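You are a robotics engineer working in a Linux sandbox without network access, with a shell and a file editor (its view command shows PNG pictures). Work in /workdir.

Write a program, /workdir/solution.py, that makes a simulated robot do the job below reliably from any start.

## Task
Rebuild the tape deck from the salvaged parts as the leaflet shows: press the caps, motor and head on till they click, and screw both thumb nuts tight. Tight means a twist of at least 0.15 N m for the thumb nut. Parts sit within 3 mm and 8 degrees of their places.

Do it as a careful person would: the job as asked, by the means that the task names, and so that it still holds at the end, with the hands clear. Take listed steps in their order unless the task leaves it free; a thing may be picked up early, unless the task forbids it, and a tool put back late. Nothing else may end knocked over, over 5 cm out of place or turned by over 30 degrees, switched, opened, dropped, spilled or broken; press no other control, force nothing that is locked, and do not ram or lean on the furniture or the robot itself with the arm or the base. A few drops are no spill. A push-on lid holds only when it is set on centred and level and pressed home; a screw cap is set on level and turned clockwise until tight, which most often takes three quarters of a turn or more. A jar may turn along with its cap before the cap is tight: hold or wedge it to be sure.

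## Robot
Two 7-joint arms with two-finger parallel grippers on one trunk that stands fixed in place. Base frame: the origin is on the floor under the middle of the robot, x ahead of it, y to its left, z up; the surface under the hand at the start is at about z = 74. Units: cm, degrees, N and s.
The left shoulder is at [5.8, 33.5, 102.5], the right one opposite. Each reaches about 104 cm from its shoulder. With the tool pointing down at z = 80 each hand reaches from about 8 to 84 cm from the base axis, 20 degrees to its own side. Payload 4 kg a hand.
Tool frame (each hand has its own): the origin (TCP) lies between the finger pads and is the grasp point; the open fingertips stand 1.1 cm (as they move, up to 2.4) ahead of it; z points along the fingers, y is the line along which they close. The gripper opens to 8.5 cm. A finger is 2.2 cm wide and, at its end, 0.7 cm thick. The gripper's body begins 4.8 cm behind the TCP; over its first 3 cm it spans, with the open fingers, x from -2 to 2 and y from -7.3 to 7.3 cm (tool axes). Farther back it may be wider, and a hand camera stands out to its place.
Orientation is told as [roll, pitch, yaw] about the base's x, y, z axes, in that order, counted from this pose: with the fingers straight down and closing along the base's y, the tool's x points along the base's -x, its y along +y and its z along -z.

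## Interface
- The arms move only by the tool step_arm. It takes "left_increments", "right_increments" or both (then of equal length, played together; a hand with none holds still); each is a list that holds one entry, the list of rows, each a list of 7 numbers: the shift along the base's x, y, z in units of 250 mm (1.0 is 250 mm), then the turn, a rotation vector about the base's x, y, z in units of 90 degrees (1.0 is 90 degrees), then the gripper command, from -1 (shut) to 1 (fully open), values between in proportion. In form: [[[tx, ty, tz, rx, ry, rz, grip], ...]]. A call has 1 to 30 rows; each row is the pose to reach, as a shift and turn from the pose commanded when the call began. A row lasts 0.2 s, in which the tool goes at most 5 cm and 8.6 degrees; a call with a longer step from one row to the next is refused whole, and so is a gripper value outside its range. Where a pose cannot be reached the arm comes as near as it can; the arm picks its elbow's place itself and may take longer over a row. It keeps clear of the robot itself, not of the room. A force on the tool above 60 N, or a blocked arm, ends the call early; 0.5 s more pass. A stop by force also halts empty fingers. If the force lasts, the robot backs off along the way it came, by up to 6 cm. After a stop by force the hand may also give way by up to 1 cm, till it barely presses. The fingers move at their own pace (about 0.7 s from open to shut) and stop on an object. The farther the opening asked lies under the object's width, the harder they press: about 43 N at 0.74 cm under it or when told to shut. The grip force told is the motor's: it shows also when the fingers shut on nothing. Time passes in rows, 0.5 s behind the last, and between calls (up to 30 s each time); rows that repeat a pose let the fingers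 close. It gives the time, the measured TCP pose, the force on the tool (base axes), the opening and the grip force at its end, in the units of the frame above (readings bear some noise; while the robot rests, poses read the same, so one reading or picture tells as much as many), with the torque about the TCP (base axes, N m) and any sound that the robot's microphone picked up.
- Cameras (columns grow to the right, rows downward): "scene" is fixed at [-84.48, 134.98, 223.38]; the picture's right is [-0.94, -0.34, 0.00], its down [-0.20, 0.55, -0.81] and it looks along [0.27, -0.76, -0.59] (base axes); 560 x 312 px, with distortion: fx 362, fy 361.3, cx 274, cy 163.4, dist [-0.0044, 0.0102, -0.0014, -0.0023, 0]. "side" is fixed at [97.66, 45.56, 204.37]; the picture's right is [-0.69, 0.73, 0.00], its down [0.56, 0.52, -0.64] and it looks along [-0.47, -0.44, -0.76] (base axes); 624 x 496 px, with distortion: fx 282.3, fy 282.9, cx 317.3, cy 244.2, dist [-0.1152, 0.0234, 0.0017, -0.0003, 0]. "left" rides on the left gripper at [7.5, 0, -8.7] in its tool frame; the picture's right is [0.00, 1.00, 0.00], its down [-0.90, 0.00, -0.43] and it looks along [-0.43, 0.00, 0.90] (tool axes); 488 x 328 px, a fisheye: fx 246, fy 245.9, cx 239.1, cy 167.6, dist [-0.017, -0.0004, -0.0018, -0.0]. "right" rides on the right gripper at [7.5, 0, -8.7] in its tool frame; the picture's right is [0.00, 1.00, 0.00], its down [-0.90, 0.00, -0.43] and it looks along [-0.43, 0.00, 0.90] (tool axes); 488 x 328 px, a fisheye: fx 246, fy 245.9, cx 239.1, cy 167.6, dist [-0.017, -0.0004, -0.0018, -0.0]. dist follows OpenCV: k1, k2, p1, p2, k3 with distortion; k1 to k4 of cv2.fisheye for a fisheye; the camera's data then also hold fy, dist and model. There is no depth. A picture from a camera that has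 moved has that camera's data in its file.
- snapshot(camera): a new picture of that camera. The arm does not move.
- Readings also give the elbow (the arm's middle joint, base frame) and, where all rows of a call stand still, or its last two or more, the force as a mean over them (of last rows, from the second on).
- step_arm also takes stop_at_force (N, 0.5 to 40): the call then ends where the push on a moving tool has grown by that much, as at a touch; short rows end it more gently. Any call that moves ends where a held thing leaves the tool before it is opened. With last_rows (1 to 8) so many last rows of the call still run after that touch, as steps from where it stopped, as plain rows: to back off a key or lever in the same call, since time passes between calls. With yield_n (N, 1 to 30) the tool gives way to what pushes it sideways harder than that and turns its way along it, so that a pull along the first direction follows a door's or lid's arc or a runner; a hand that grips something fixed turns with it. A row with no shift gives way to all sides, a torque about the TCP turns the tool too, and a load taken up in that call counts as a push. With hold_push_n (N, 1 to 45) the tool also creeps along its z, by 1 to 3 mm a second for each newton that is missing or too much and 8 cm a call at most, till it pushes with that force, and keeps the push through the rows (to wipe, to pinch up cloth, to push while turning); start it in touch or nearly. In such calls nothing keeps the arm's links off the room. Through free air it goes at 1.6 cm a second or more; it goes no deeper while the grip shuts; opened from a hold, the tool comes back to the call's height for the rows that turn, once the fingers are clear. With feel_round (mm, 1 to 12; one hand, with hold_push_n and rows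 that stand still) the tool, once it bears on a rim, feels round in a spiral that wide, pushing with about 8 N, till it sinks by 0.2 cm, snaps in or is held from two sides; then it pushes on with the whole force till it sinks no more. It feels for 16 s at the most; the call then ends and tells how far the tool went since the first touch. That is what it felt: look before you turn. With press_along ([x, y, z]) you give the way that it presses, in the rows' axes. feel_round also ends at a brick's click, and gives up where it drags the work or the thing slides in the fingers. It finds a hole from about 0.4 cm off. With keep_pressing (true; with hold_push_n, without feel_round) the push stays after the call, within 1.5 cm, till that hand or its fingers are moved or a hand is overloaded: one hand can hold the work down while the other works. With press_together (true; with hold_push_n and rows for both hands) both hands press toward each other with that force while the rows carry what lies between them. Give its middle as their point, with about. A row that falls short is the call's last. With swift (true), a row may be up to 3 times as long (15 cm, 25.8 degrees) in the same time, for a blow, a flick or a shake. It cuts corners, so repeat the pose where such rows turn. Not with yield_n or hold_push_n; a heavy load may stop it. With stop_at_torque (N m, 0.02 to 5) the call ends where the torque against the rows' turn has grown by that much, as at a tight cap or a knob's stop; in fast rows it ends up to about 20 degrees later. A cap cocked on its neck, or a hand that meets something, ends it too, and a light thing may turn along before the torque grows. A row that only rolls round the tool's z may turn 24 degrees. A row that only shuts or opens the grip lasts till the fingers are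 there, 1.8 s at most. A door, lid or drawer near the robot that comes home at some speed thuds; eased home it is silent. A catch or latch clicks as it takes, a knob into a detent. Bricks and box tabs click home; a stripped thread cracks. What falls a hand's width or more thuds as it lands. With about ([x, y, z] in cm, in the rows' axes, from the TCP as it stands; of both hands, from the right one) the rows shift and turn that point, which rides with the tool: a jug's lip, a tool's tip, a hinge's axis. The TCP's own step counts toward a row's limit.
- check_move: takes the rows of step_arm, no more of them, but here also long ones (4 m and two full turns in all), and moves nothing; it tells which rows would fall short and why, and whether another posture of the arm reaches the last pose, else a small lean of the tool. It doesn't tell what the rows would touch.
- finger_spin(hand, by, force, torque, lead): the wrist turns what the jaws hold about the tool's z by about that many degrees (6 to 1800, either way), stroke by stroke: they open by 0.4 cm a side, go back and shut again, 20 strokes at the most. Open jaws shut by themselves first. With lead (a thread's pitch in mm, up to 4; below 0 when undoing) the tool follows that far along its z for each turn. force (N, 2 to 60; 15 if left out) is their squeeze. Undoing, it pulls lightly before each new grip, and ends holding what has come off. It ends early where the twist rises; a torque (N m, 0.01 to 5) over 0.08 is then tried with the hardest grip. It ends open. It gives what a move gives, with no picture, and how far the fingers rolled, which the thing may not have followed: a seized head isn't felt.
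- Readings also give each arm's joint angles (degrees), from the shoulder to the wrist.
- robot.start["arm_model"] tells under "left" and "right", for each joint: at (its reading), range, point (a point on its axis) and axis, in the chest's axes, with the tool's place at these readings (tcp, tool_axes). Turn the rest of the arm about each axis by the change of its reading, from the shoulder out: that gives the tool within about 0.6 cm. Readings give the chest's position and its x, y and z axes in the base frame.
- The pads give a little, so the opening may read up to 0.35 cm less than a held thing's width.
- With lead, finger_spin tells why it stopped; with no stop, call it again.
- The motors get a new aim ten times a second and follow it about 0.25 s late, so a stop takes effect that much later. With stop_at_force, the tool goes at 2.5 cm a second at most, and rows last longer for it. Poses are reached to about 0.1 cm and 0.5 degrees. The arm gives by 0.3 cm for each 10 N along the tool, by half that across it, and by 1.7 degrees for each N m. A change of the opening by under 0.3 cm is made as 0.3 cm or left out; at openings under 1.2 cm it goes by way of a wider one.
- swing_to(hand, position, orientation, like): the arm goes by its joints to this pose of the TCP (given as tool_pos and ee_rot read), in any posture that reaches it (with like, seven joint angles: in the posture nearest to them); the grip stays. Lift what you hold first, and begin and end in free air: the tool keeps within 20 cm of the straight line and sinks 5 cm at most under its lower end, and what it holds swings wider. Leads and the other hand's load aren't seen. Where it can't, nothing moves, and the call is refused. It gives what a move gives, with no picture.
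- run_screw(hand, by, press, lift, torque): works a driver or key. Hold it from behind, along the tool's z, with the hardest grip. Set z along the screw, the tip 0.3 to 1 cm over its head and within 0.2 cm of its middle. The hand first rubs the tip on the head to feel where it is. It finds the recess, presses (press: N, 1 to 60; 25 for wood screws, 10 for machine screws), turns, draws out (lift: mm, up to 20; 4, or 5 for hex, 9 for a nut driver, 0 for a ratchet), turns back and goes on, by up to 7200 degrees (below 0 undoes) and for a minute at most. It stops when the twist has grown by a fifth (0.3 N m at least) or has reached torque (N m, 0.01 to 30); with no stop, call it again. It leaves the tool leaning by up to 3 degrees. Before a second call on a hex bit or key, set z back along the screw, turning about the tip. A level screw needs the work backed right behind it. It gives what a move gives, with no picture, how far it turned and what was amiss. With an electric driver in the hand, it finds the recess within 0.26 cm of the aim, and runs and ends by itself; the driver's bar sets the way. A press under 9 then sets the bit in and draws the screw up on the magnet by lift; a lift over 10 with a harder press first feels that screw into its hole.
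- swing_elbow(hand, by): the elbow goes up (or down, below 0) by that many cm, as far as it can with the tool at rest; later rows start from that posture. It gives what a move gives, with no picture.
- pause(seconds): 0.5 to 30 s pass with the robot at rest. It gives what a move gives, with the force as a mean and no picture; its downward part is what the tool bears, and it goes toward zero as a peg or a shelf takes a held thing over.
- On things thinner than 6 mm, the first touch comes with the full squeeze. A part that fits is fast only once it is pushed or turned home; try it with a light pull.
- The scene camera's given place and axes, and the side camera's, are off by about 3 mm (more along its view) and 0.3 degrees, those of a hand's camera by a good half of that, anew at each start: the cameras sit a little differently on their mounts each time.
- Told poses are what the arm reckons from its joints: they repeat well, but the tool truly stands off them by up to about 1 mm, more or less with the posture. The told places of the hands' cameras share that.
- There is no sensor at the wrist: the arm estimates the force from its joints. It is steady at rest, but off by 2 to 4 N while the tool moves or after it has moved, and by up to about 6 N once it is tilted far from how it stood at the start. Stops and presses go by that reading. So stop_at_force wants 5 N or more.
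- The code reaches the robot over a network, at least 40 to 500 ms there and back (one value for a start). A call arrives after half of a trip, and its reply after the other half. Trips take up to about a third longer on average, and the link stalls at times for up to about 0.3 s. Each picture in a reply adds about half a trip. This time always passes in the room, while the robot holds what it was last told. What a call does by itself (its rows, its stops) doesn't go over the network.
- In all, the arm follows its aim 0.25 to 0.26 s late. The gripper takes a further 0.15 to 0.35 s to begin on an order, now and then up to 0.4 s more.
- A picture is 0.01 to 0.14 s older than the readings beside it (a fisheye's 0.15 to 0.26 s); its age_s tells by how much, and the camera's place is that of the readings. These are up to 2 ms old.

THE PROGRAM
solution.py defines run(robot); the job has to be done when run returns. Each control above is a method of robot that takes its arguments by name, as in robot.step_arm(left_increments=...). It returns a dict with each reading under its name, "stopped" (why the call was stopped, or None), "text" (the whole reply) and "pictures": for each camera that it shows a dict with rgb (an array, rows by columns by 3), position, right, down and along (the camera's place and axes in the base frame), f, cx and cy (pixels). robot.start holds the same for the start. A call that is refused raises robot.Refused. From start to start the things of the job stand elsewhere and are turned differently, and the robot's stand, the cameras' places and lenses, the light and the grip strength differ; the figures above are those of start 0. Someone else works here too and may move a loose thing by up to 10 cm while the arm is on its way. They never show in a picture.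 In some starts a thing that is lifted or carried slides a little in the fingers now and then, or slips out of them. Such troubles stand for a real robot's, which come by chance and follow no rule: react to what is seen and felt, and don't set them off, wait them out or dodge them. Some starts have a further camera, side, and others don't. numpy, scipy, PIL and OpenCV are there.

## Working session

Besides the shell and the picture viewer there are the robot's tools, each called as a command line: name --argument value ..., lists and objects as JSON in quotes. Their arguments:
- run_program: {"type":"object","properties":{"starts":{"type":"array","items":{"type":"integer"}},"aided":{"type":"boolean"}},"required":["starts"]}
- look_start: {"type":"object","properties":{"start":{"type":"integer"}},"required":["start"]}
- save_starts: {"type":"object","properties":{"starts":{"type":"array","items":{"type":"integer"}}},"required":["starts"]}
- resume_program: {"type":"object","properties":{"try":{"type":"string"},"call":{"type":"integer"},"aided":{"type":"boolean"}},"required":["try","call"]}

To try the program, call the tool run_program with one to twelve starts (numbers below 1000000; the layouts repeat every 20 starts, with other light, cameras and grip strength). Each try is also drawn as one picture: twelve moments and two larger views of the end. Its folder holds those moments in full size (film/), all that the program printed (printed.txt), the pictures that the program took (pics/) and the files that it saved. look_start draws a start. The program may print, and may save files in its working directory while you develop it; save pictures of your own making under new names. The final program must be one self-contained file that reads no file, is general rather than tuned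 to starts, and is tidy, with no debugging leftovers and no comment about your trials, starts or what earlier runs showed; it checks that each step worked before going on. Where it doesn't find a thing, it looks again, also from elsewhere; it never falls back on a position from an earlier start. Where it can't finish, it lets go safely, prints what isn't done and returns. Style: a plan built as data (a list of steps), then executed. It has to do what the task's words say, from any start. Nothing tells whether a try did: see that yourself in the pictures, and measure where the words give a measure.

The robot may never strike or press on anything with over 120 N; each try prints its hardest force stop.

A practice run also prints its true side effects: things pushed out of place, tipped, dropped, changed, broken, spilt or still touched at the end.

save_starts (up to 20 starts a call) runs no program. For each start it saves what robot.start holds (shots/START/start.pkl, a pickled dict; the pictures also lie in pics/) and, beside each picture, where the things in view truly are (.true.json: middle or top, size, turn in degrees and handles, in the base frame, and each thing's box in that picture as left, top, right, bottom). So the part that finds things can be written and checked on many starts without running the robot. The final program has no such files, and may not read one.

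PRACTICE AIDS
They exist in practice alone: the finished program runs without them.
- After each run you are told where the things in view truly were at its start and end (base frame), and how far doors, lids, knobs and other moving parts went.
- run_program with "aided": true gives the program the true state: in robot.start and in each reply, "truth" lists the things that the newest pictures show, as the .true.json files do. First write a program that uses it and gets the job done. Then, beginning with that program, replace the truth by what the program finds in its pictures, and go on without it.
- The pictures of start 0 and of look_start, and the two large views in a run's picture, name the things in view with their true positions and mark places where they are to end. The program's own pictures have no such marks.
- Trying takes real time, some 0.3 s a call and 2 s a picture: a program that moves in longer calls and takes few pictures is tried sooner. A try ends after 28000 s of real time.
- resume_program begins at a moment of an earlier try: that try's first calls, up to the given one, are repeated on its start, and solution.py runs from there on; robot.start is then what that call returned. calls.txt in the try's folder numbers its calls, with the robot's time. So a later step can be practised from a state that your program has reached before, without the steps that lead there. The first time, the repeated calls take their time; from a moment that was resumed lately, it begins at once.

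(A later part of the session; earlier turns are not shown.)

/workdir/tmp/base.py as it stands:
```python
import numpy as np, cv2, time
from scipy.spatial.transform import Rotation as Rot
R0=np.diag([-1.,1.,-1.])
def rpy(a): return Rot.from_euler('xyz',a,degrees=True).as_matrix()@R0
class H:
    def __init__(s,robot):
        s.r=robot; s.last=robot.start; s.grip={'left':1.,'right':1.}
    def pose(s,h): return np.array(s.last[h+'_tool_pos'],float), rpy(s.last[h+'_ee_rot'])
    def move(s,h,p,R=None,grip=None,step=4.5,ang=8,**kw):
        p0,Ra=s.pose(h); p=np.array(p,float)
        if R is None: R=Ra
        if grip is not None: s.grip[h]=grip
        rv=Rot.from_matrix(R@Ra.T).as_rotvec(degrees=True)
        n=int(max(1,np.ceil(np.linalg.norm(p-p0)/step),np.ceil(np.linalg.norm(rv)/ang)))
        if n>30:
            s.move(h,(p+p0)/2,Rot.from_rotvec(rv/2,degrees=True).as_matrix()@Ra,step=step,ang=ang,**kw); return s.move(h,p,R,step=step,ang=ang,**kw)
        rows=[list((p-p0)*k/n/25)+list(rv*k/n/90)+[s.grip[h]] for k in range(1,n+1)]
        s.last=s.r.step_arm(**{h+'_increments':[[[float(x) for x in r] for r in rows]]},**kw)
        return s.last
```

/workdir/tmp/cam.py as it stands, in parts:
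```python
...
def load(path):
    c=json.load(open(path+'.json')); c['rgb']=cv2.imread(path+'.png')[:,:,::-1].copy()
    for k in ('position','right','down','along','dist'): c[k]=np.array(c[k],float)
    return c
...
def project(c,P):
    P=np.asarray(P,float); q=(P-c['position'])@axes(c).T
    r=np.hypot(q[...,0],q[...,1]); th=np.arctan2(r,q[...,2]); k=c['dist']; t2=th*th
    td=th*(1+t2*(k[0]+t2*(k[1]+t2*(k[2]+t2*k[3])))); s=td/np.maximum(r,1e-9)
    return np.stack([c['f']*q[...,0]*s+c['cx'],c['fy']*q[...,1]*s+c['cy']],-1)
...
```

View /workdir/tmp/v0.png

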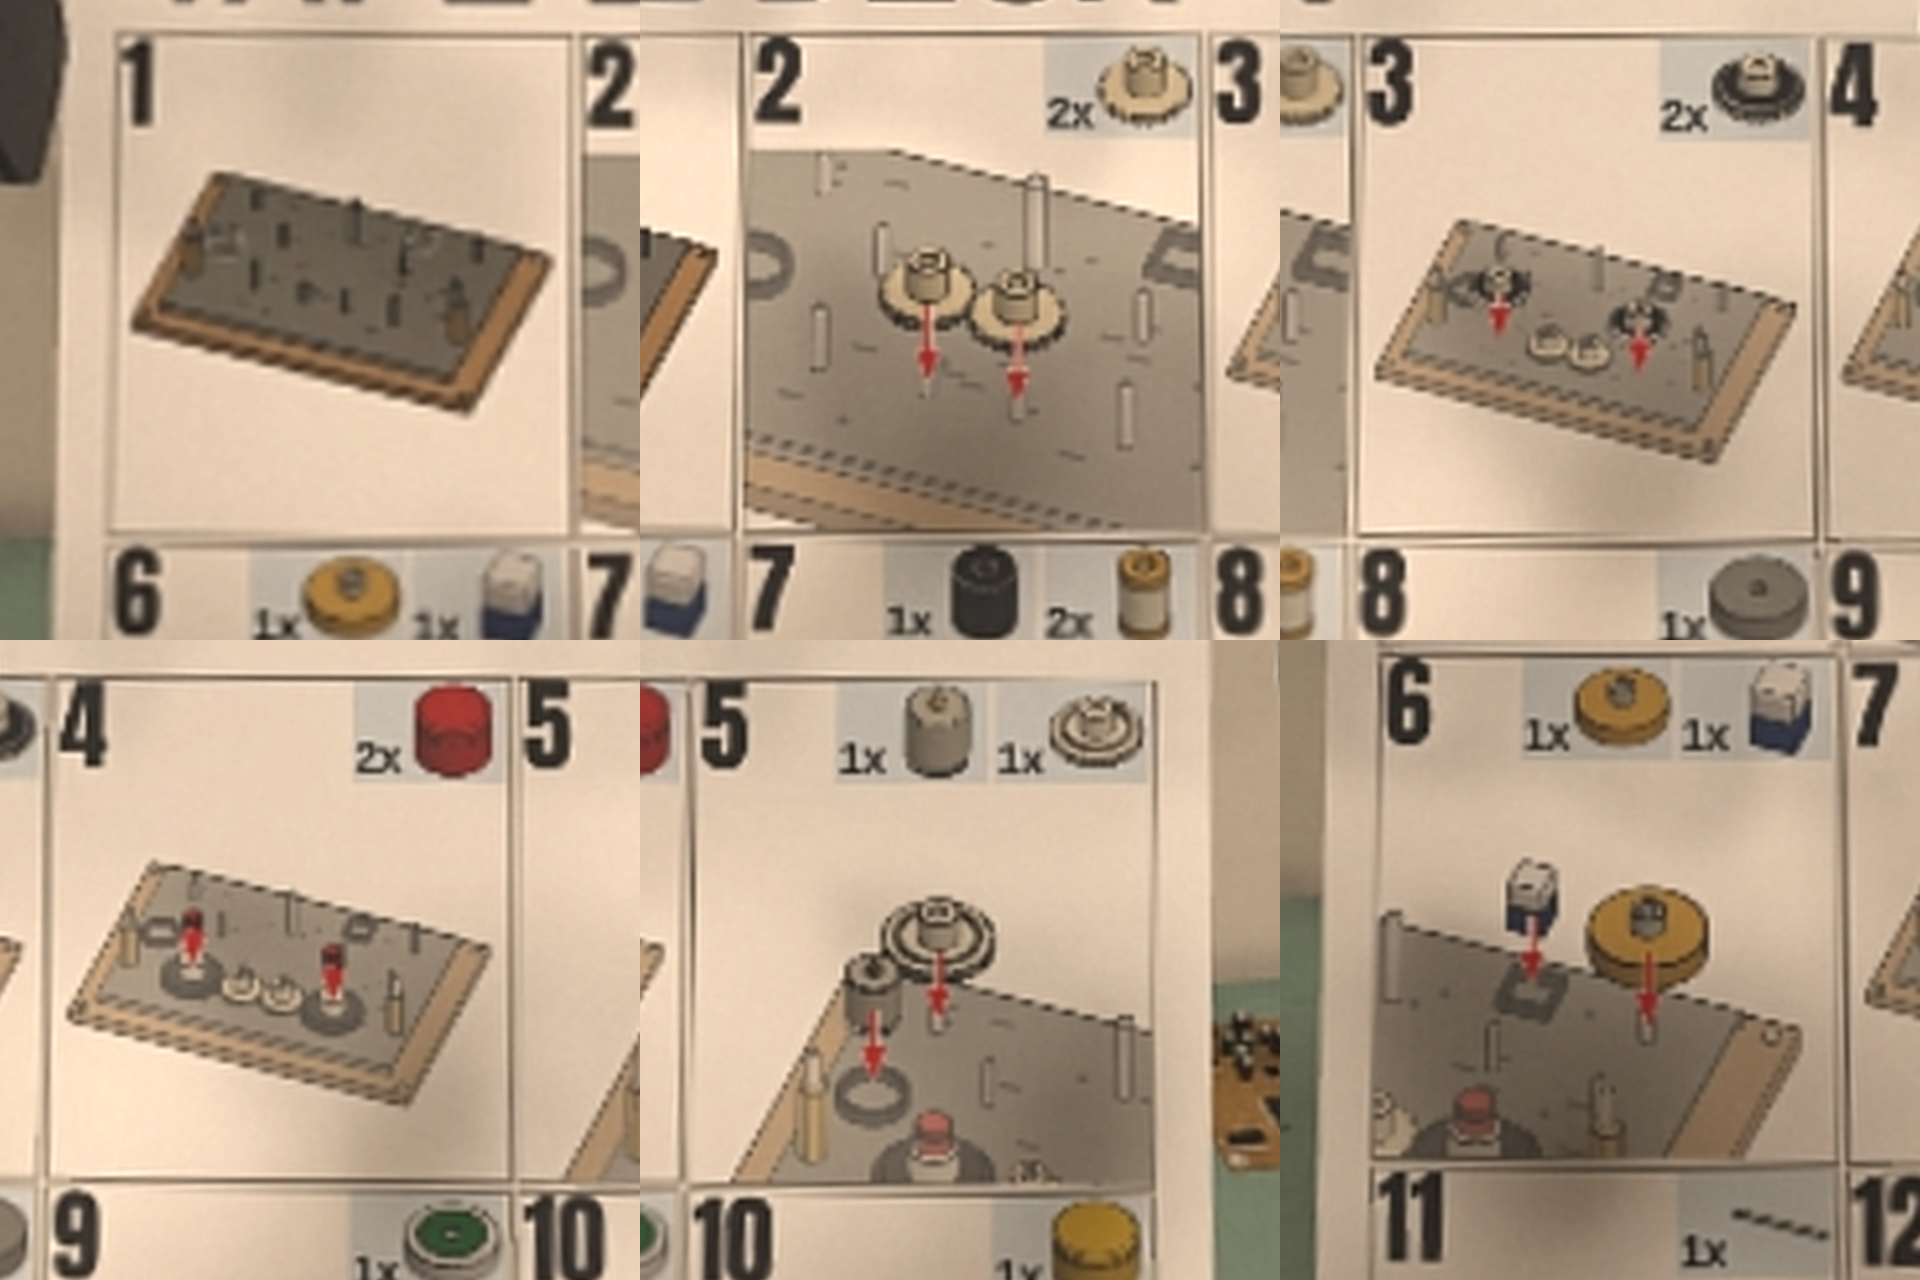

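View /workdir/tmp/v1.png

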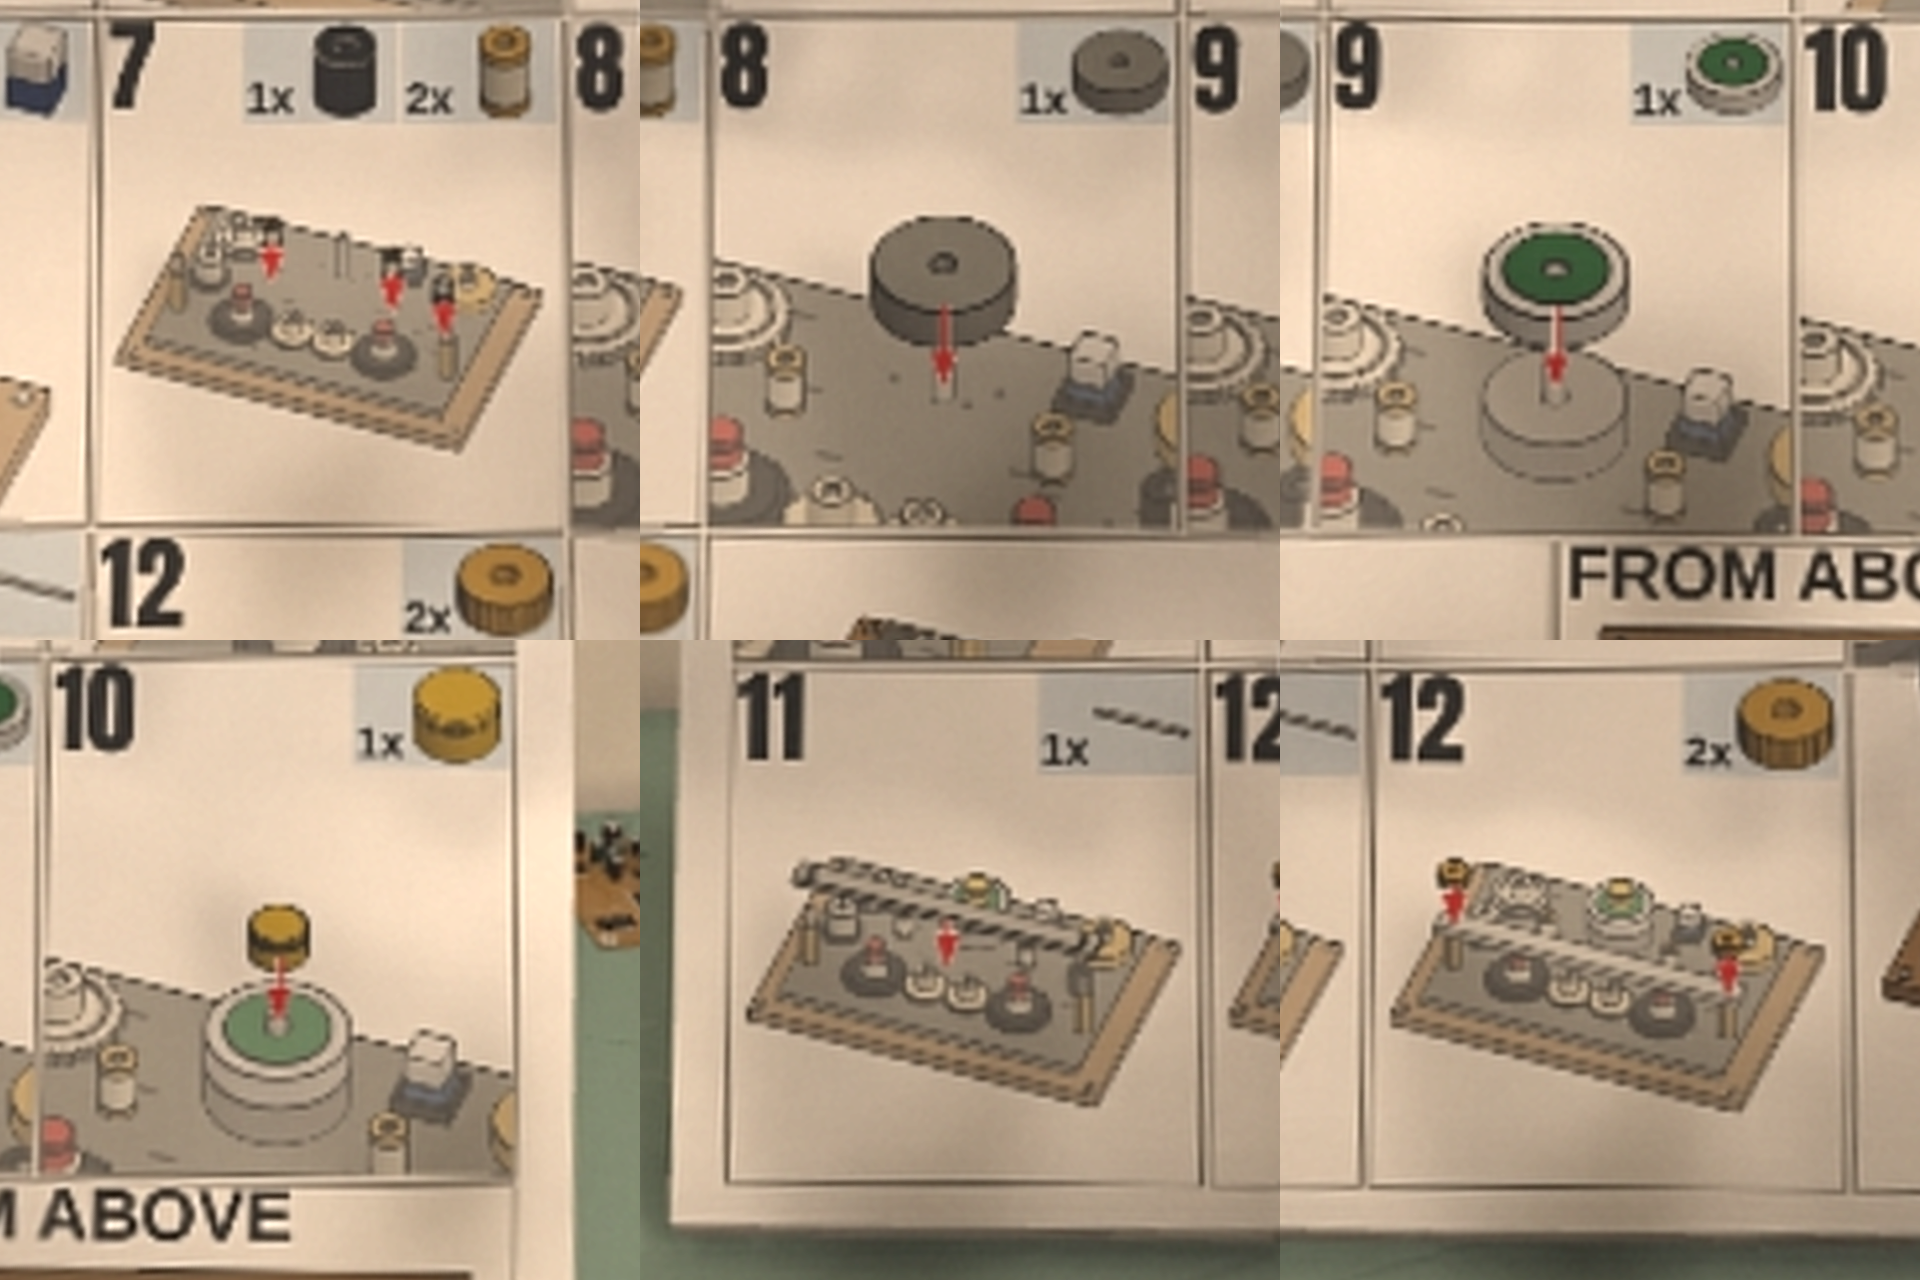

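View /workdir/tmp/v2.png

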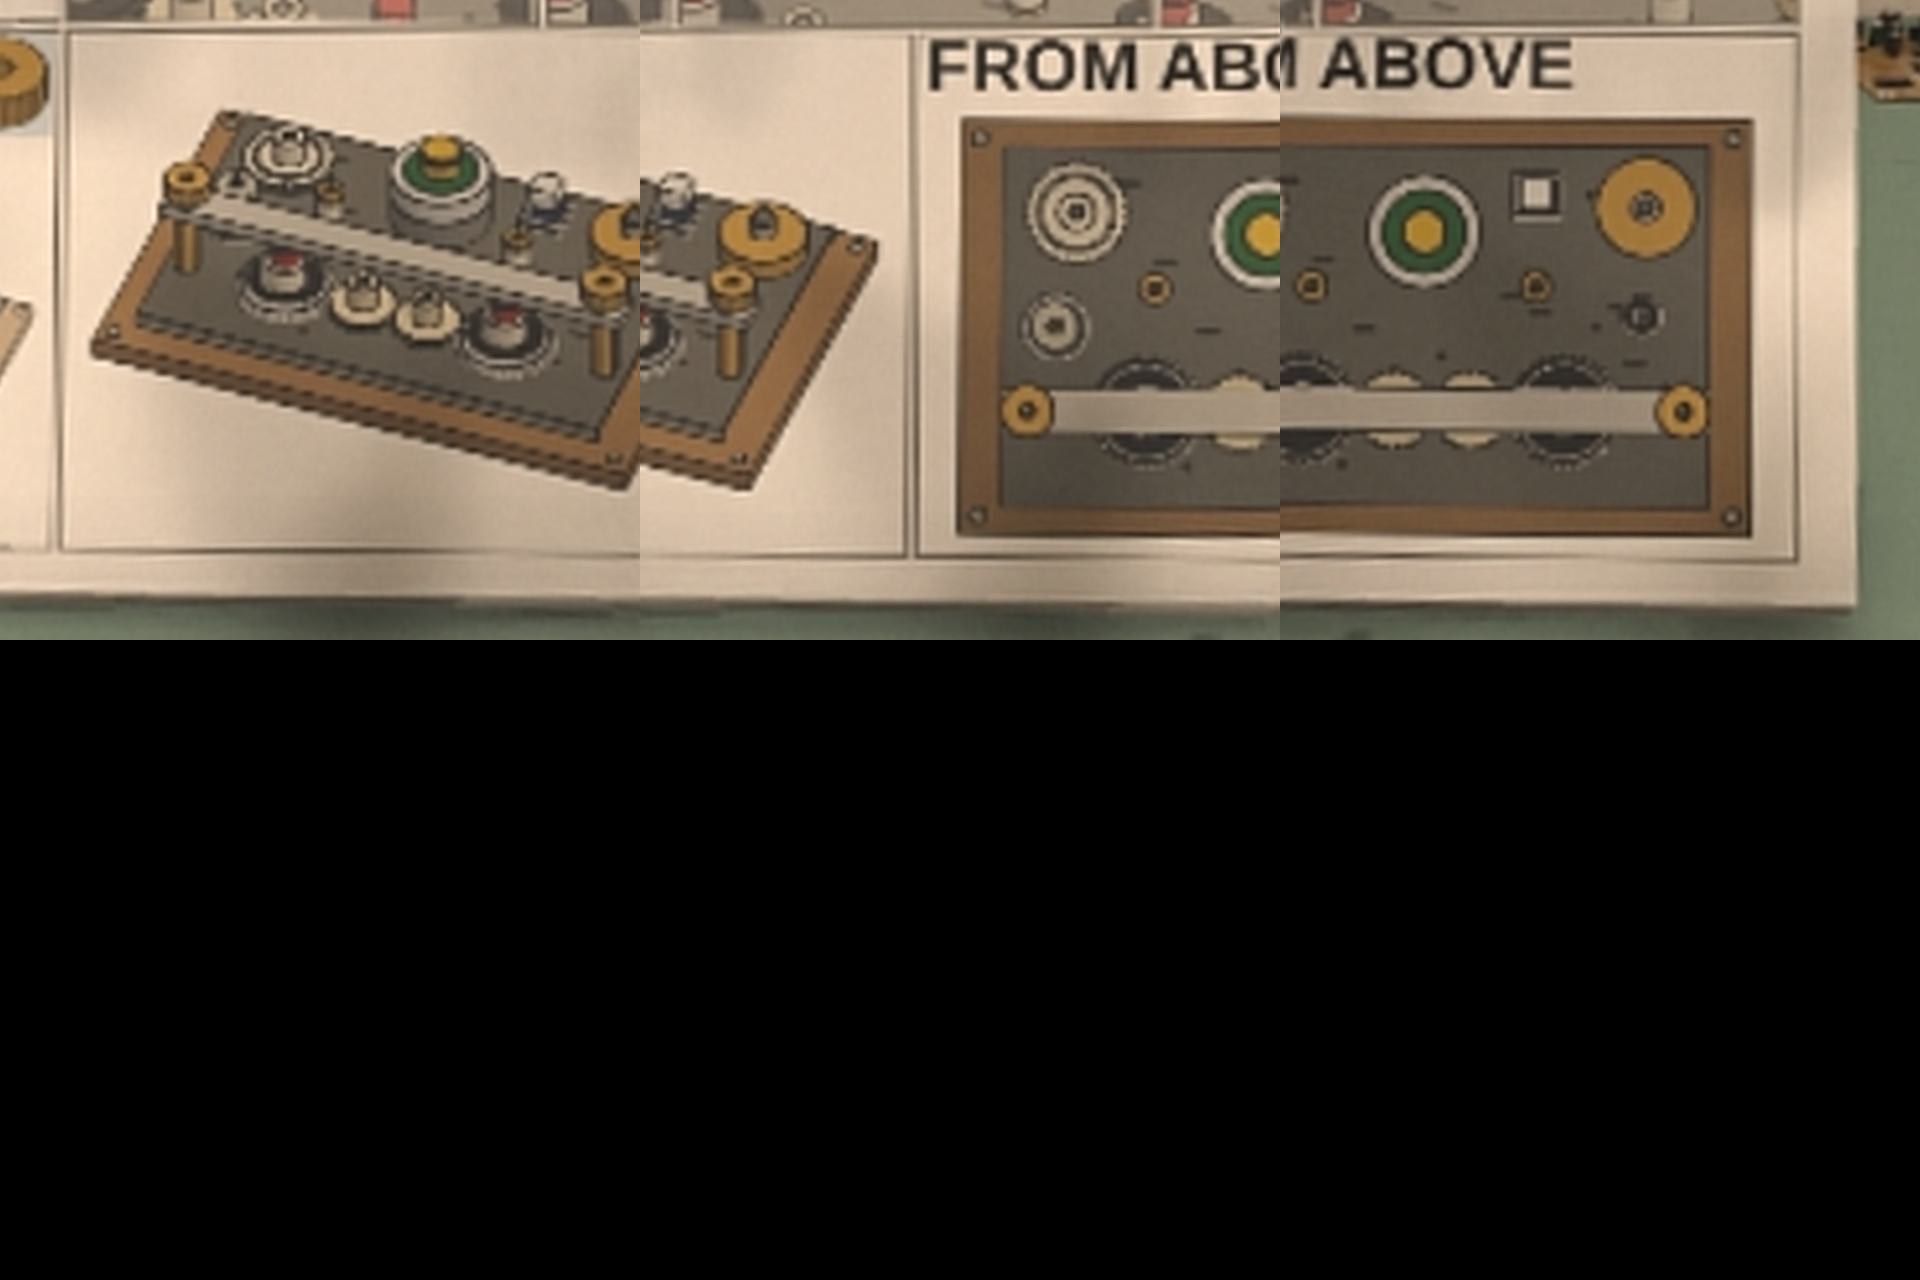

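```bash
cd /workdir
python3 - <<'E'
import pickle,numpy as np,sys
sys.path.insert(0,'tmp')
from base import *
for s in range(20):
    d=pickle.load(open(f'/workdir/shots/{s}/start.pkl','rb'))
    for c in ('left','right'):
        p=d['pictures'][c]; R=rpy(d[c+'_ee_rot'])
        print(s,c[0],p['f'],p['fy'],p['cx'],p['cy'],np.round(R.T@(p['position']-d[c+'_tool_pos']),2),np.round(R.T@p['along'],3),np.round(R.T@p['right'],3),d[c+'_tool_pos'],d[c+'_joint angles']) if s<20 and (c=='right' or s<6) else None
E
```

```text
0 l 246.0 245.9 239.1 167.6 [ 7.48  0.11 -8.72] [-0.431  0.002  0.902] [ 0.     1.    -0.002] [50.3, 20.58, 105.69] [-19.1, 32.2, -60.9, 77.2, 27.8, 86.2, 140.5]
0 r 246.0 245.9 239.1 167.6 [ 7.38 -0.02 -8.78] [-0.431  0.001  0.902] [-0.     1.    -0.002] [41.36, -20.07, 111.84] [-26.9, 17.5, -64.3, 82.5, 15.7, 89.6, 143.6]
1 l 246.0 245.9 239.1 167.6 [ 7.62  0.09 -8.75] [-0.43  -0.001  0.903] [0.    1.    0.001] [48.43, 44.15, 109.54] [6.9, 18.3, 31.7, 77.5, -9.5, 86.9, -156.0]
1 r 246.0 245.9 239.1 167.6 [ 7.39  0.1  -8.75] [-0.429 -0.001  0.903] [0.    1.    0.001] [37.35, -4.48, 104.1] [35.7, 16.8, -8.7, 87.7, 2.6, 75.6, 135.3]
2 l 246.0 245.9 239.1 167.6 [ 7.38 -0.08 -8.73] [-0.431  0.     0.902] [ 0.  1. -0.] [44.53, 11.25, 106.66] [13.9, 20.0, -22.5, 79.9, 7.5, 81.6, 143.8]
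2 r 246.0 245.9 239.1 167.6 [ 7.57 -0.08 -8.77] [-0.431 -0.     0.903] [-0.  1.  0.] [44.62, -31.02, 105.56] [-48.8, 36.4, -89.3, 90.8, 36.4, 88.8, 139.0]
3 l 246.0 245.9 239.1 167.6 [ 7.44  0.1  -8.72] [-0.429 -0.     0.903] [-0.  1. -0.] [47.29, 42.99, 103.69] [11.3, 18.1, 34.4, 89.2, -10.4, 75.9, -155.7]
3 r 246.0 245.9 239.1 167.6 [ 7.43 -0.06 -8.76] [-0.428 -0.     0.904] [0.001 1.    0.001] [37.45, -3.7, 109.97] [42.7, 16.0, 0.0, 77.6, 0.0, 86.4, 137.2]
4 l 246.0 245.9 239.1 167.6 [ 7.49 -0.15 -8.7 ] [-0.431 -0.001  0.903] [-0.002  1.     0.   ] [51.81, 16.33, 101.47] [-0.5, 29.9, -34.2, 77.8, 16.8, 77.4, 146.2]
4 r 246.0 245.9 239.1 167.6 [ 7.62  0.01 -8.78] [-0.431  0.001  0.902] [-0.     1.    -0.001] [46.28, -28.49, 103.25] [-40.8, 32.6, -76.4, 90.9, 31.9, 81.9, 141.9]
5 l 246.0 245.9 239.1 167.6 [ 7.36  0.13 -8.73] [-0.43   0.     0.903] [-0.001  1.    -0.001] [45.53, 29.65, 103.76] [-25.8, 17.2, -40.4, 92.2, 11.5, 74.8, 163.6]
5 r 246.0 245.9 239.1 167.6 [ 7.43 -0.12 -8.74] [-0.431  0.001  0.902] [-0.002  1.    -0.002] [37.34, -4.31, 103.0] [36.0, 17.3, -8.6, 89.1, 2.7, 73.7, 135.3]
6 r 246.0 245.9 239.1 167.6 [ 7.51  0.15 -8.77] [-0.428 -0.002  0.904] [-0.002  1.     0.001] [43.42, -15.15, 108.8] [-4.2, 18.5, -41.8, 81.4, 12.2, 84.7, 142.6]
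7 r 246.0 245.9 239.1 167.6 [ 7.34  0.08 -8.79] [-0.43   0.001  0.903] [-0.     1.    -0.001] [43.28, -32.91, 112.22] [121.4, -34.0, 79.9, 85.5, 34.0, 99.2, 142.8]
8 r 246.0 245.9 239.1 167.6 [ 7.43 -0.07 -8.73] [-0.431  0.     0.902] [0. 1. 0.] [41.9, -18.96, 110.25] [-21.9, 17.9, -59.4, 83.8, 15.3, 86.9, 143.0]
9 r 246.0 245.9 239.1 167.6 [ 7.47 -0.14 -8.78] [-0.43  -0.001  0.903] [-0.003  1.     0.   ] [44.64, -10.94, 105.08] [7.8, 22.2, -32.3, 81.6, 11.8, 79.6, 139.7]
10 r 246.0 245.9 239.1 167.6 [ 7.49  0.13 -8.77] [-0.432 -0.     0.902] [-0.  1.  0.] [49.27, -22.96, 101.64] [-25.1, 32.8, -63.1, 86.1, 29.4, 79.1, 140.2]
11 r 246.0 245.9 239.1 167.6 [ 7.41 -0.03 -8.77] [-0.432  0.002  0.902] [ 0.001  1.    -0.002] [43.6, -14.6, 108.39] [-3.5, 19.3, -42.1, 81.3, 12.9, 84.2, 141.7]
12 r 246.0 245.9 239.1 167.6 [ 7.5   0.13 -8.77] [-0.43   0.002  0.903] [-0.001  1.    -0.003] [43.73, -14.2, 107.61] [-1.2, 19.3, -39.3, 82.1, 12.2, 82.8, 142.0]
13 r 246.0 245.9 239.1 167.6 [ 7.59  0.08 -8.79] [-0.43  -0.001  0.903] [-0.     1.     0.001] [37.58, -1.71, 105.2] [40.6, 19.1, -5.6, 82.2, 1.9, 78.8, 133.7]
14 r 246.0 245.9 239.1 167.6 [ 7.39  0.04 -8.78] [-0.43  -0.     0.903] [0. 1. 0.] [44.43, -11.57, 105.82] [3.8, 22.3, -37.5, 81.3, 13.5, 81.0, 138.7]
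15 r 246.0 245.9 239.1 167.6 [ 7.56  0.07 -8.77] [-0.431 -0.001  0.902] [-0.001  1.     0.001] [41.87, -19.02, 108.98] [-15.8, 15.2, -48.5, 86.1, 11.4, 83.7, 147.1]
16 r 246.0 245.9 239.1 167.6 [ 7.56  0.08 -8.73] [-0.432 -0.     0.902] [-0.001  1.    -0.   ] [41.66, -19.42, 109.2] [-28.6, 22.1, -71.3, 86.1, 20.9, 86.7, 137.5]
17 r 246.0 245.9 239.1 167.6 [ 7.45 -0.01 -8.73] [-0.431 -0.001  0.902] [0.    1.    0.001] [50.09, -20.93, 101.7] [-17.4, 30.9, -53.6, 83.5, 25.0, 78.2, 142.8]
18 r 246.0 245.9 239.1 167.6 [ 7.45  0.12 -8.76] [-0.431 -0.     0.902] [0.    1.    0.001] [48.09, -25.34, 107.14] [-29.8, 28.2, -65.0, 81.3, 25.5, 86.2, 145.9]
19 r 246.0 245.9 239.1 167.6 [ 7.61 -0.08 -8.78] [-0.43   0.001  0.903] [-0.001  1.    -0.001] [48.6, -24.25, 101.58] [-26.0, 29.9, -59.5, 87.9, 26.2, 77.2, 144.0]
```

```bash
cd /workdir; python3 -c "
import cv2,numpy as np
def g(s,c): 
    im=cv2.imread(f'shots/{s}/pics/000_{c}.png')[190:328,100:390]; im=np.clip(im*1.8,0,255).astype(np.uint8); 
    im=cv2.resize(im,None,fx=1.6,fy=1.6,interpolation=cv2.INTER_CUBIC)
    cv2.line(im,(0,22),(500,22),(0,0,255),1);cv2.line(im,(84,0),(84,300),(0,0,255),1);cv2.line(im,(360,0),(360,300),(0,0,255),1);cv2.line(im,(0,196),(500,196),(0,0,255),1)
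    cv2.putText(im,f'{s}{c}',(200,60),0,.6,(255,255,255),1); return im
rows=[np.hstack([g(s,c) for s in (2*i,2*i+1) for c in ('left','right')]) for i in range(4)]
cv2.imwrite(f'tmp/v.png',np.vstack(rows))"
```

```text
(no output)
```

View /workdir/tmp/v.png

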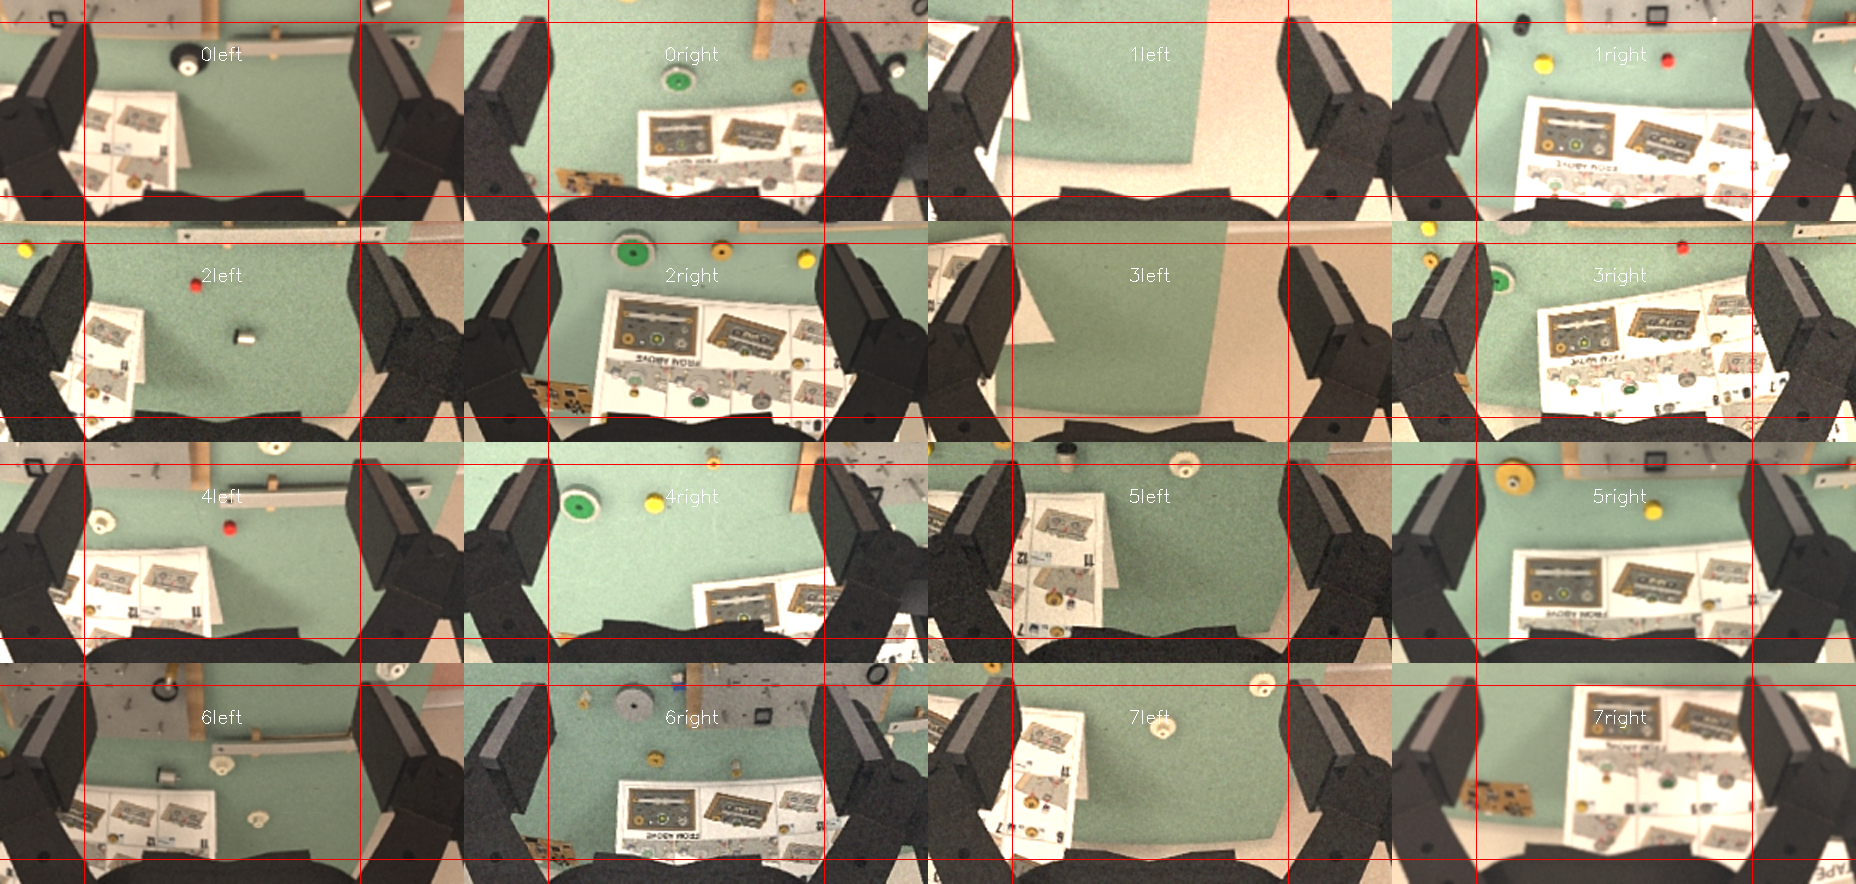

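```bash
cd /workdir; cat >> tmp/cam.py <<'E'
def ortho(c,x0,x1,y0,y1,z,res):
    """picture with +x up and +y to the left"""
    xs=np.arange(x1,x0,-res); ys=np.arange(y1,y0,-res); Y,X=np.meshgrid(ys,xs)
    m=project(c,np.stack([X,Y,X*0+z],-1)).astype(np.float32)
    return cv2.remap(c['rgb'],m[...,0],m[...,1],cv2.INTER_CUBIC)
def save(name,rgb,gain=1): cv2.imwrite('/workdir/tmp/'+name+'.png',np.clip(rgb[:,:,::-1]*float(gain),0,255).astype(np.uint8))
E
cat tmp/base.py > solution.py; cat >> solution.py <<'E'
def run(robot):
    h=H(robot)
    h.move('left',[40,45,112],rpy([0,0,0]))
    def shot(p,a):
        r=h.move('right',p,rpy(a)); h.last=robot.pause(seconds=.5); robot.snapshot(camera='right'); print(p,a,h.last['right_tool_pos'],h.last['right_joint angles'][-1])
    shot([55,-1,95],[0,0,0])
    for x in (47,53,59):
        for y in ((-10,-4,2,8) if x!=53 else (8,2,-4,-10)):
            shot([x,y,85],[0,0,0])
    for yaw in (-90,90):
        for x,y in ((48,-7),(48,5),(57,5),(57,-7)):
            shot([x,y,85],[0,0,yaw])
    shot([50,0,88],[0,0,0])
    for y in (8,0,-8):
        shot([44,y,84],[0,-30,0])
    shot([44,-8,86],[0,0,0])
    for x,y in [(33.1,-7.2),(35.6,1.1),(33.9,12.6),(36.9,19.8),(37.3,-15.9),(43.9,-23.5),(47.9,-30.6),(53.5,-17.6),(61.1,-41.6),(62,-22),(67.5,-5)]:
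        shot([x+2,y,86],[0,0,0]); shot([x+2,y,80],[0,0,0]); shot([x-3,y,80],[0,-20,0]); h.move('right',[x,y,86],rpy([0,0,0]))
    h.move('right',[45,-35,105],rpy([0,0,0]))
    def shot(p,a):
        r=h.move('left',p,rpy(a)); h.last=robot.pause(seconds=.5); robot.snapshot(camera='left'); print(p,a,h.last['left_tool_pos'])
    for x,y in [(43.1,39.4),(51.4,35.6),(47.9,27.1),(55.4,27.1),(62.5,38),(62.5,20)]:
        shot([x+2,y,86],[0,0,0]); shot([x+2,y,80],[0,0,0]); shot([x-3,y,80],[0,-20,0]); h.move('left',[x,y,86],rpy([0,0,0]))
E
```

```text
(no output)
```

run_program --starts '[16]'

```text
start 16: the program ran to its end; ended at 239 s after 250 calls; force stops 0; side effects: none; picture: runs/006_start16/film.png
truly, at the start (base frame, cm): reel table middle [55.4, 27.1, 75.1], turned 171.0 degrees; idler gear middle [43.1, 39.4, 75.0], turned -92.0 degrees; guide roller middle [33.1, -7.2, 75.2], turned -47.0 degrees; reel table middle [36.9, 19.8, 75.1], turned -82.0 degrees; idler gear middle [66.0, 12.5, 75.0], turned -149.0 degrees; guide roller middle [47.9, -30.6, 75.2], turned 158.0 degrees; cam gear middle [51.4, 35.6, 75.0], turned 39.0 degrees; capstan flywheel middle [61.1, -41.6, 75.1], turned 124.0 degrees; pinch roller middle [53.5, -17.6, 75.0], turned -49.0 degrees; lower drum middle [43.9, -23.5, 74.9], turned -108.0 degrees; upper drum middle [35.6, 1.1, 74.8], turned -23.0 degrees; cross brace middle [62.5, 29.0, 75.8], turned -90.0 degrees; loading motor middle [33.9, 12.6, 75.2], turned 85.0 degrees; audio head middle [67.5, -5.0, 74.8], turned 96.0 degrees; drum cap middle [37.3, -15.9, 74.7], turned 133.0 degrees; reel cap middle [47.9, 27.1, 74.6], turned -170.0 degrees
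truly, at the end (base frame, cm): reel table middle [55.4, 27.1, 75.1], turned 171.0 degrees; idler gear middle [43.1, 39.4, 75.0], turned -92.0 degrees; guide roller middle [33.1, -7.2, 75.2], turned -47.0 degrees; reel table middle [36.9, 19.8, 75.1], turned -82.0 degrees; idler gear middle [66.0, 12.5, 75.0], turned -149.0 degrees; guide roller middle [47.9, -30.6, 75.2], turned 158.0 degrees; cam gear middle [51.4, 35.6, 75.0], turned 39.0 degrees; capstan flywheel middle [61.1, -41.6, 75.1], turned 124.0 degrees; pinch roller middle [53.5, -17.6, 75.0], turned -49.0 degrees; lower drum middle [43.9, -23.5, 74.9], turned -108.0 degrees; upper drum middle [35.6, 1.1, 74.8], turned -23.0 degrees; cross brace middle [62.5, 29.0, 75.8], turned -90.0 degrees; loading motor middle [33.9, 12.6, 75.2], turned 85.0 degrees; audio head middle [67.5, -5.0, 74.8], turned 96.0 degrees; drum cap middle [37.3, -15.9, 74.7], turned 133.0 degrees; reel cap middle [47.9, 27.1, 74.6], turned -170.0 degrees
30.2, -7.19, 80.08] -175.5
[32.6, 1.1, 80] [0, -20, 0] [30.21, -7.19, 80.09] -175.5
[35.9, 12.6, 86] [0, 0, 0] [30.21, -7.19, 80.09] -175.5
[35.9, 12.6, 80] [0, 0, 0] [30.2, -7.19, 80.08] -175.5
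[30.9, 12.6, 80] [0, -20, 0] [30.2, -7.19, 80.08] -175.5
[38.9, 19.8, 86] [0, 0, 0] [30.21, -7.19, 80.09] -175.5
[38.9, 19.8, 80] [0, 0, 0] [30.21, -7.19, 80.09] -175.5
[33.9, 19.8, 80] [0, -20, 0] [30.21, -7.19, 80.09] -175.5
[39.3, -15.9, 86] [0, 0, 0] [39.31, -15.85, 86.03] -163.6
[39.3, -15.9, 80] [0, 0, 0] [39.27, -15.95, 80.01] -155.9
[34.3, -15.9, 80] [0, -20, 0] [34.31, -15.84, 80.0] -115.5
[45.9, -23.5, 86] [0, 0, 0] [45.86, -23.53, 85.98] -152.2
[45.9, -23.5, 80] [0, 0, 0] [45.92, -23.49, 80.01] -146.1
[40.9, -23.5, 80] [0, -20, 0] [40.92, -23.45, 80.03] -94.0
[49.9, -30.6, 86] [0, 0, 0] [49.92, -30.53, 85.97] -146.4
[49.9, -30.6, 80] [0, 0, 0] [49.85, -30.61, 80.03] -141.2
[44.9, -30.6, 80] [0, -20, 0] [44.92, -30.6, 79.99] -80.3
[55.5, -17.6, 86] [0, 0, 0] [55.44, -17.66, 86.02] -165.0
[55.5, -17.6, 80] [0, 0, 0] [55.5, -17.45, 80.03] -162.2
[50.5, -17.6, 80] [0, -20, 0] [50.53, -17.53, 80.02] -134.8
[63.1, -41.6, 86] [0, 0, 0] [63.11, -41.66, 86.03] -140.5
[63.1, -41.6, 80] [0, 0, 0] [63.12, -41.58, 79.97] -138.6
[58.1, -41.6, 80] [0, -20, 0] [58.05, -41.58, 80.02] -105.3
[64, -22, 86] [0, 0, 0] [64.05, -21.96, 86.02] -163.9
[64, -22, 80] [0, 0, 0] [64.01, -22.05, 80.0] -161.8
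[59, -22, 80] [0, -20, 0] [58.97, -22.02, 79.97] -133.6
[69.5, -5, 86] [0, 0, 0] [67.99, -8.41, 86.05] -175.4
[69.5, -5, 80] [0, 0, 0] [68.0, -8.24, 85.66] -175.1
[64.5, -5, 80] [0, -20, 0] [64.53, -4.9, 80.03] -162.6
[45.1, 39.4, 86] [0, 0, 0] [45.09, 39.58, 86.02]
[45.1, 39.4, 80] [0, 0, 0] [45.05, 39.34, 80.06]
[40.1, 39.4, 80] [0, -20, 0] [40.16, 39.44, 79.97]
[53.4, 35.6, 86] [0, 0, 0] [53.37, 35.66, 86.0]
[53.4, 35.6, 80] [0, 0, 0] [53.43, 35.63, 80.02]
[48.4, 35.6, 80] [0, -20, 0] [48.4, 35.56, 79.95]
[49.9, 27.1, 86] [0, 0, 0] [49.92, 27.14, 86.03]
[49.9, 27.1, 80] [0, 0, 0] [49.93, 27.12, 80.01]
[44.9, 27.1, 80] [0, -20, 0] [44.91, 27.13, 79.94]
[57.4, 27.1, 86] [0, 0, 0] [57.36, 27.13, 86.0]
[57.4, 27.1, 80] [0, 0, 0] [57.39, 27.07, 79.99]
[52.4, 27.1, 80] [0, -20, 0] [52.43, 27.13, 80.06]
[64.5, 38, 86] [0, 0, 0] [64.44, 37.92, 85.98]
[64.5, 38, 80] [0, 0, 0] [64.54, 38.03, 79.98]
[59.5, 38, 80] [0, -20, 0] [59.48, 38.08, 79.97]
[64.5, 20, 86] [0, 0, 0] [64.54, 19.98, 86.0]
[64.5, 20, 80] [0, 0, 0] [64.49, 20.05, 80.04]
[59.5, 20, 80] [0, -20, 0] [59.49, 19.95, 79.97]
```

```bash
cd /workdir; head -32 runs/006_start16/printed.txt; cd tmp; cat > sheet.py <<'E'
import sys,glob,cv2,numpy as np
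def sheet(fs,out,cols=4,s=1,gain=1.4,crop=None):
    ims=[]
    for f in fs:
        im=cv2.imread(f)
        if crop: im=im[crop[1]:crop[3],crop[0]:crop[2]]
        im=cv2.resize(cv2.rotate(im,cv2.ROTATE_180),None,fx=s,fy=s,interpolation=cv2.INTER_CUBIC); im=np.clip(im*gain,0,255).astype(np.uint8)
        cv2.putText(im,f.split('/')[-1][:-4],(3,im.shape[0]-5),0,.5,(255,255,255),1); ims.append(im)
    while len(ims)%cols: ims.append(ims[0]*0)
    cv2.imwrite('/workdir/tmp/'+out+'.png',np.vstack([np.hstack(ims[i:i+cols]) for i in range(0,len(ims),cols)]))
E
python3 -c "
from sheet import *
fs=[f for f in sorted(glob.glob('../runs/006_start16/pics/*.png')) if '/000_' not in f]
print(len(fs)); sheet(fs[:24],'v0')
"
```

```text
[55, -1, 95] [0, 0, 0] [54.97, -1.02, 94.96] 123.8
[47, -10, 85] [0, 0, 0] [46.99, -9.99, 85.06] 114.4
[47, -4, 85] [0, 0, 0] [46.97, -3.97, 84.94] 110.6
[47, 2, 85] [0, 0, 0] [47.04, 1.97, 85.05] 108.9
[47, 8, 85] [0, 0, 0] [47.03, 8.01, 84.98] 108.0
[53, 8, 85] [0, 0, 0] [52.99, 7.94, 85.03] 116.0
[53, 2, 85] [0, 0, 0] [52.97, 2.08, 84.98] 116.2
[53, -4, 85] [0, 0, 0] [53.02, -4.02, 84.96] 118.3
[53, -10, 85] [0, 0, 0] [53.03, -9.96, 85.03] 121.5
[59, -10, 85] [0, 0, 0] [58.98, -10.03, 85.0] 128.7
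[59, -4, 85] [0, 0, 0] [59.03, -4.0, 84.99] 126.1
[59, 2, 85] [0, 0, 0] [58.97, 1.98, 85.05] 124.6
[59, 8, 85] [0, 0, 0] [58.95, 8.03, 84.98] 125.1
[48, -7, 85] [0, 0, -90] [48.08, -7.0, 84.96] 36.6
[48, 5, 85] [0, 0, -90] [48.0, 4.98, 85.06] 30.1
[57, 5, 85] [0, 0, -90] [56.96, 4.98, 84.97] 39.7
[57, -7, 85] [0, 0, -90] [56.98, -6.94, 84.99] 44.2
[48, -7, 85] [0, 0, 90] [48.04, -7.07, 84.99] -112.0
[48, 5, 85] [0, 0, 90] [47.97, 5.02, 85.02] -123.2
[57, 5, 85] [0, 0, 90] [56.99, 4.95, 85.04] -119.6
[57, -7, 85] [0, 0, 90] [57.03, -6.96, 84.96] -108.3
[50, 0, 88] [0, 0, 0] [50.02, 0.01, 88.01] -175.2
[44, 8, 84] [0, -30, 0] [45.14, 6.47, 84.79] -175.5
[44, 0, 84] [0, -30, 0] [43.9, 0.05, 83.94] -164.0
[44, -8, 84] [0, -30, 0] [44.06, -8.03, 84.0] -146.8
[44, -8, 86] [0, 0, 0] [43.99, -7.96, 86.01] -151.4
[35.1, -7.2, 86] [0, 0, 0] [35.1, -7.23, 86.01] -151.2
[35.1, -7.2, 80] [0, 0, 0] [35.1, -7.26, 79.99] -149.6
[30.1, -7.2, 80] [0, -20, 0] [30.11, -7.18, 79.99] -175.4
[37.6, 1.1, 86] [0, 0, 0] [30.21, -7.19, 80.09] -175.5
[37.6, 1.1, 80] [0, 0, 0] [30.2, -7.19, 80.08] -175.5
[32.6, 1.1, 80] [0, -20, 0] [30.21, -7.19, 80.09] -175.5
77
```

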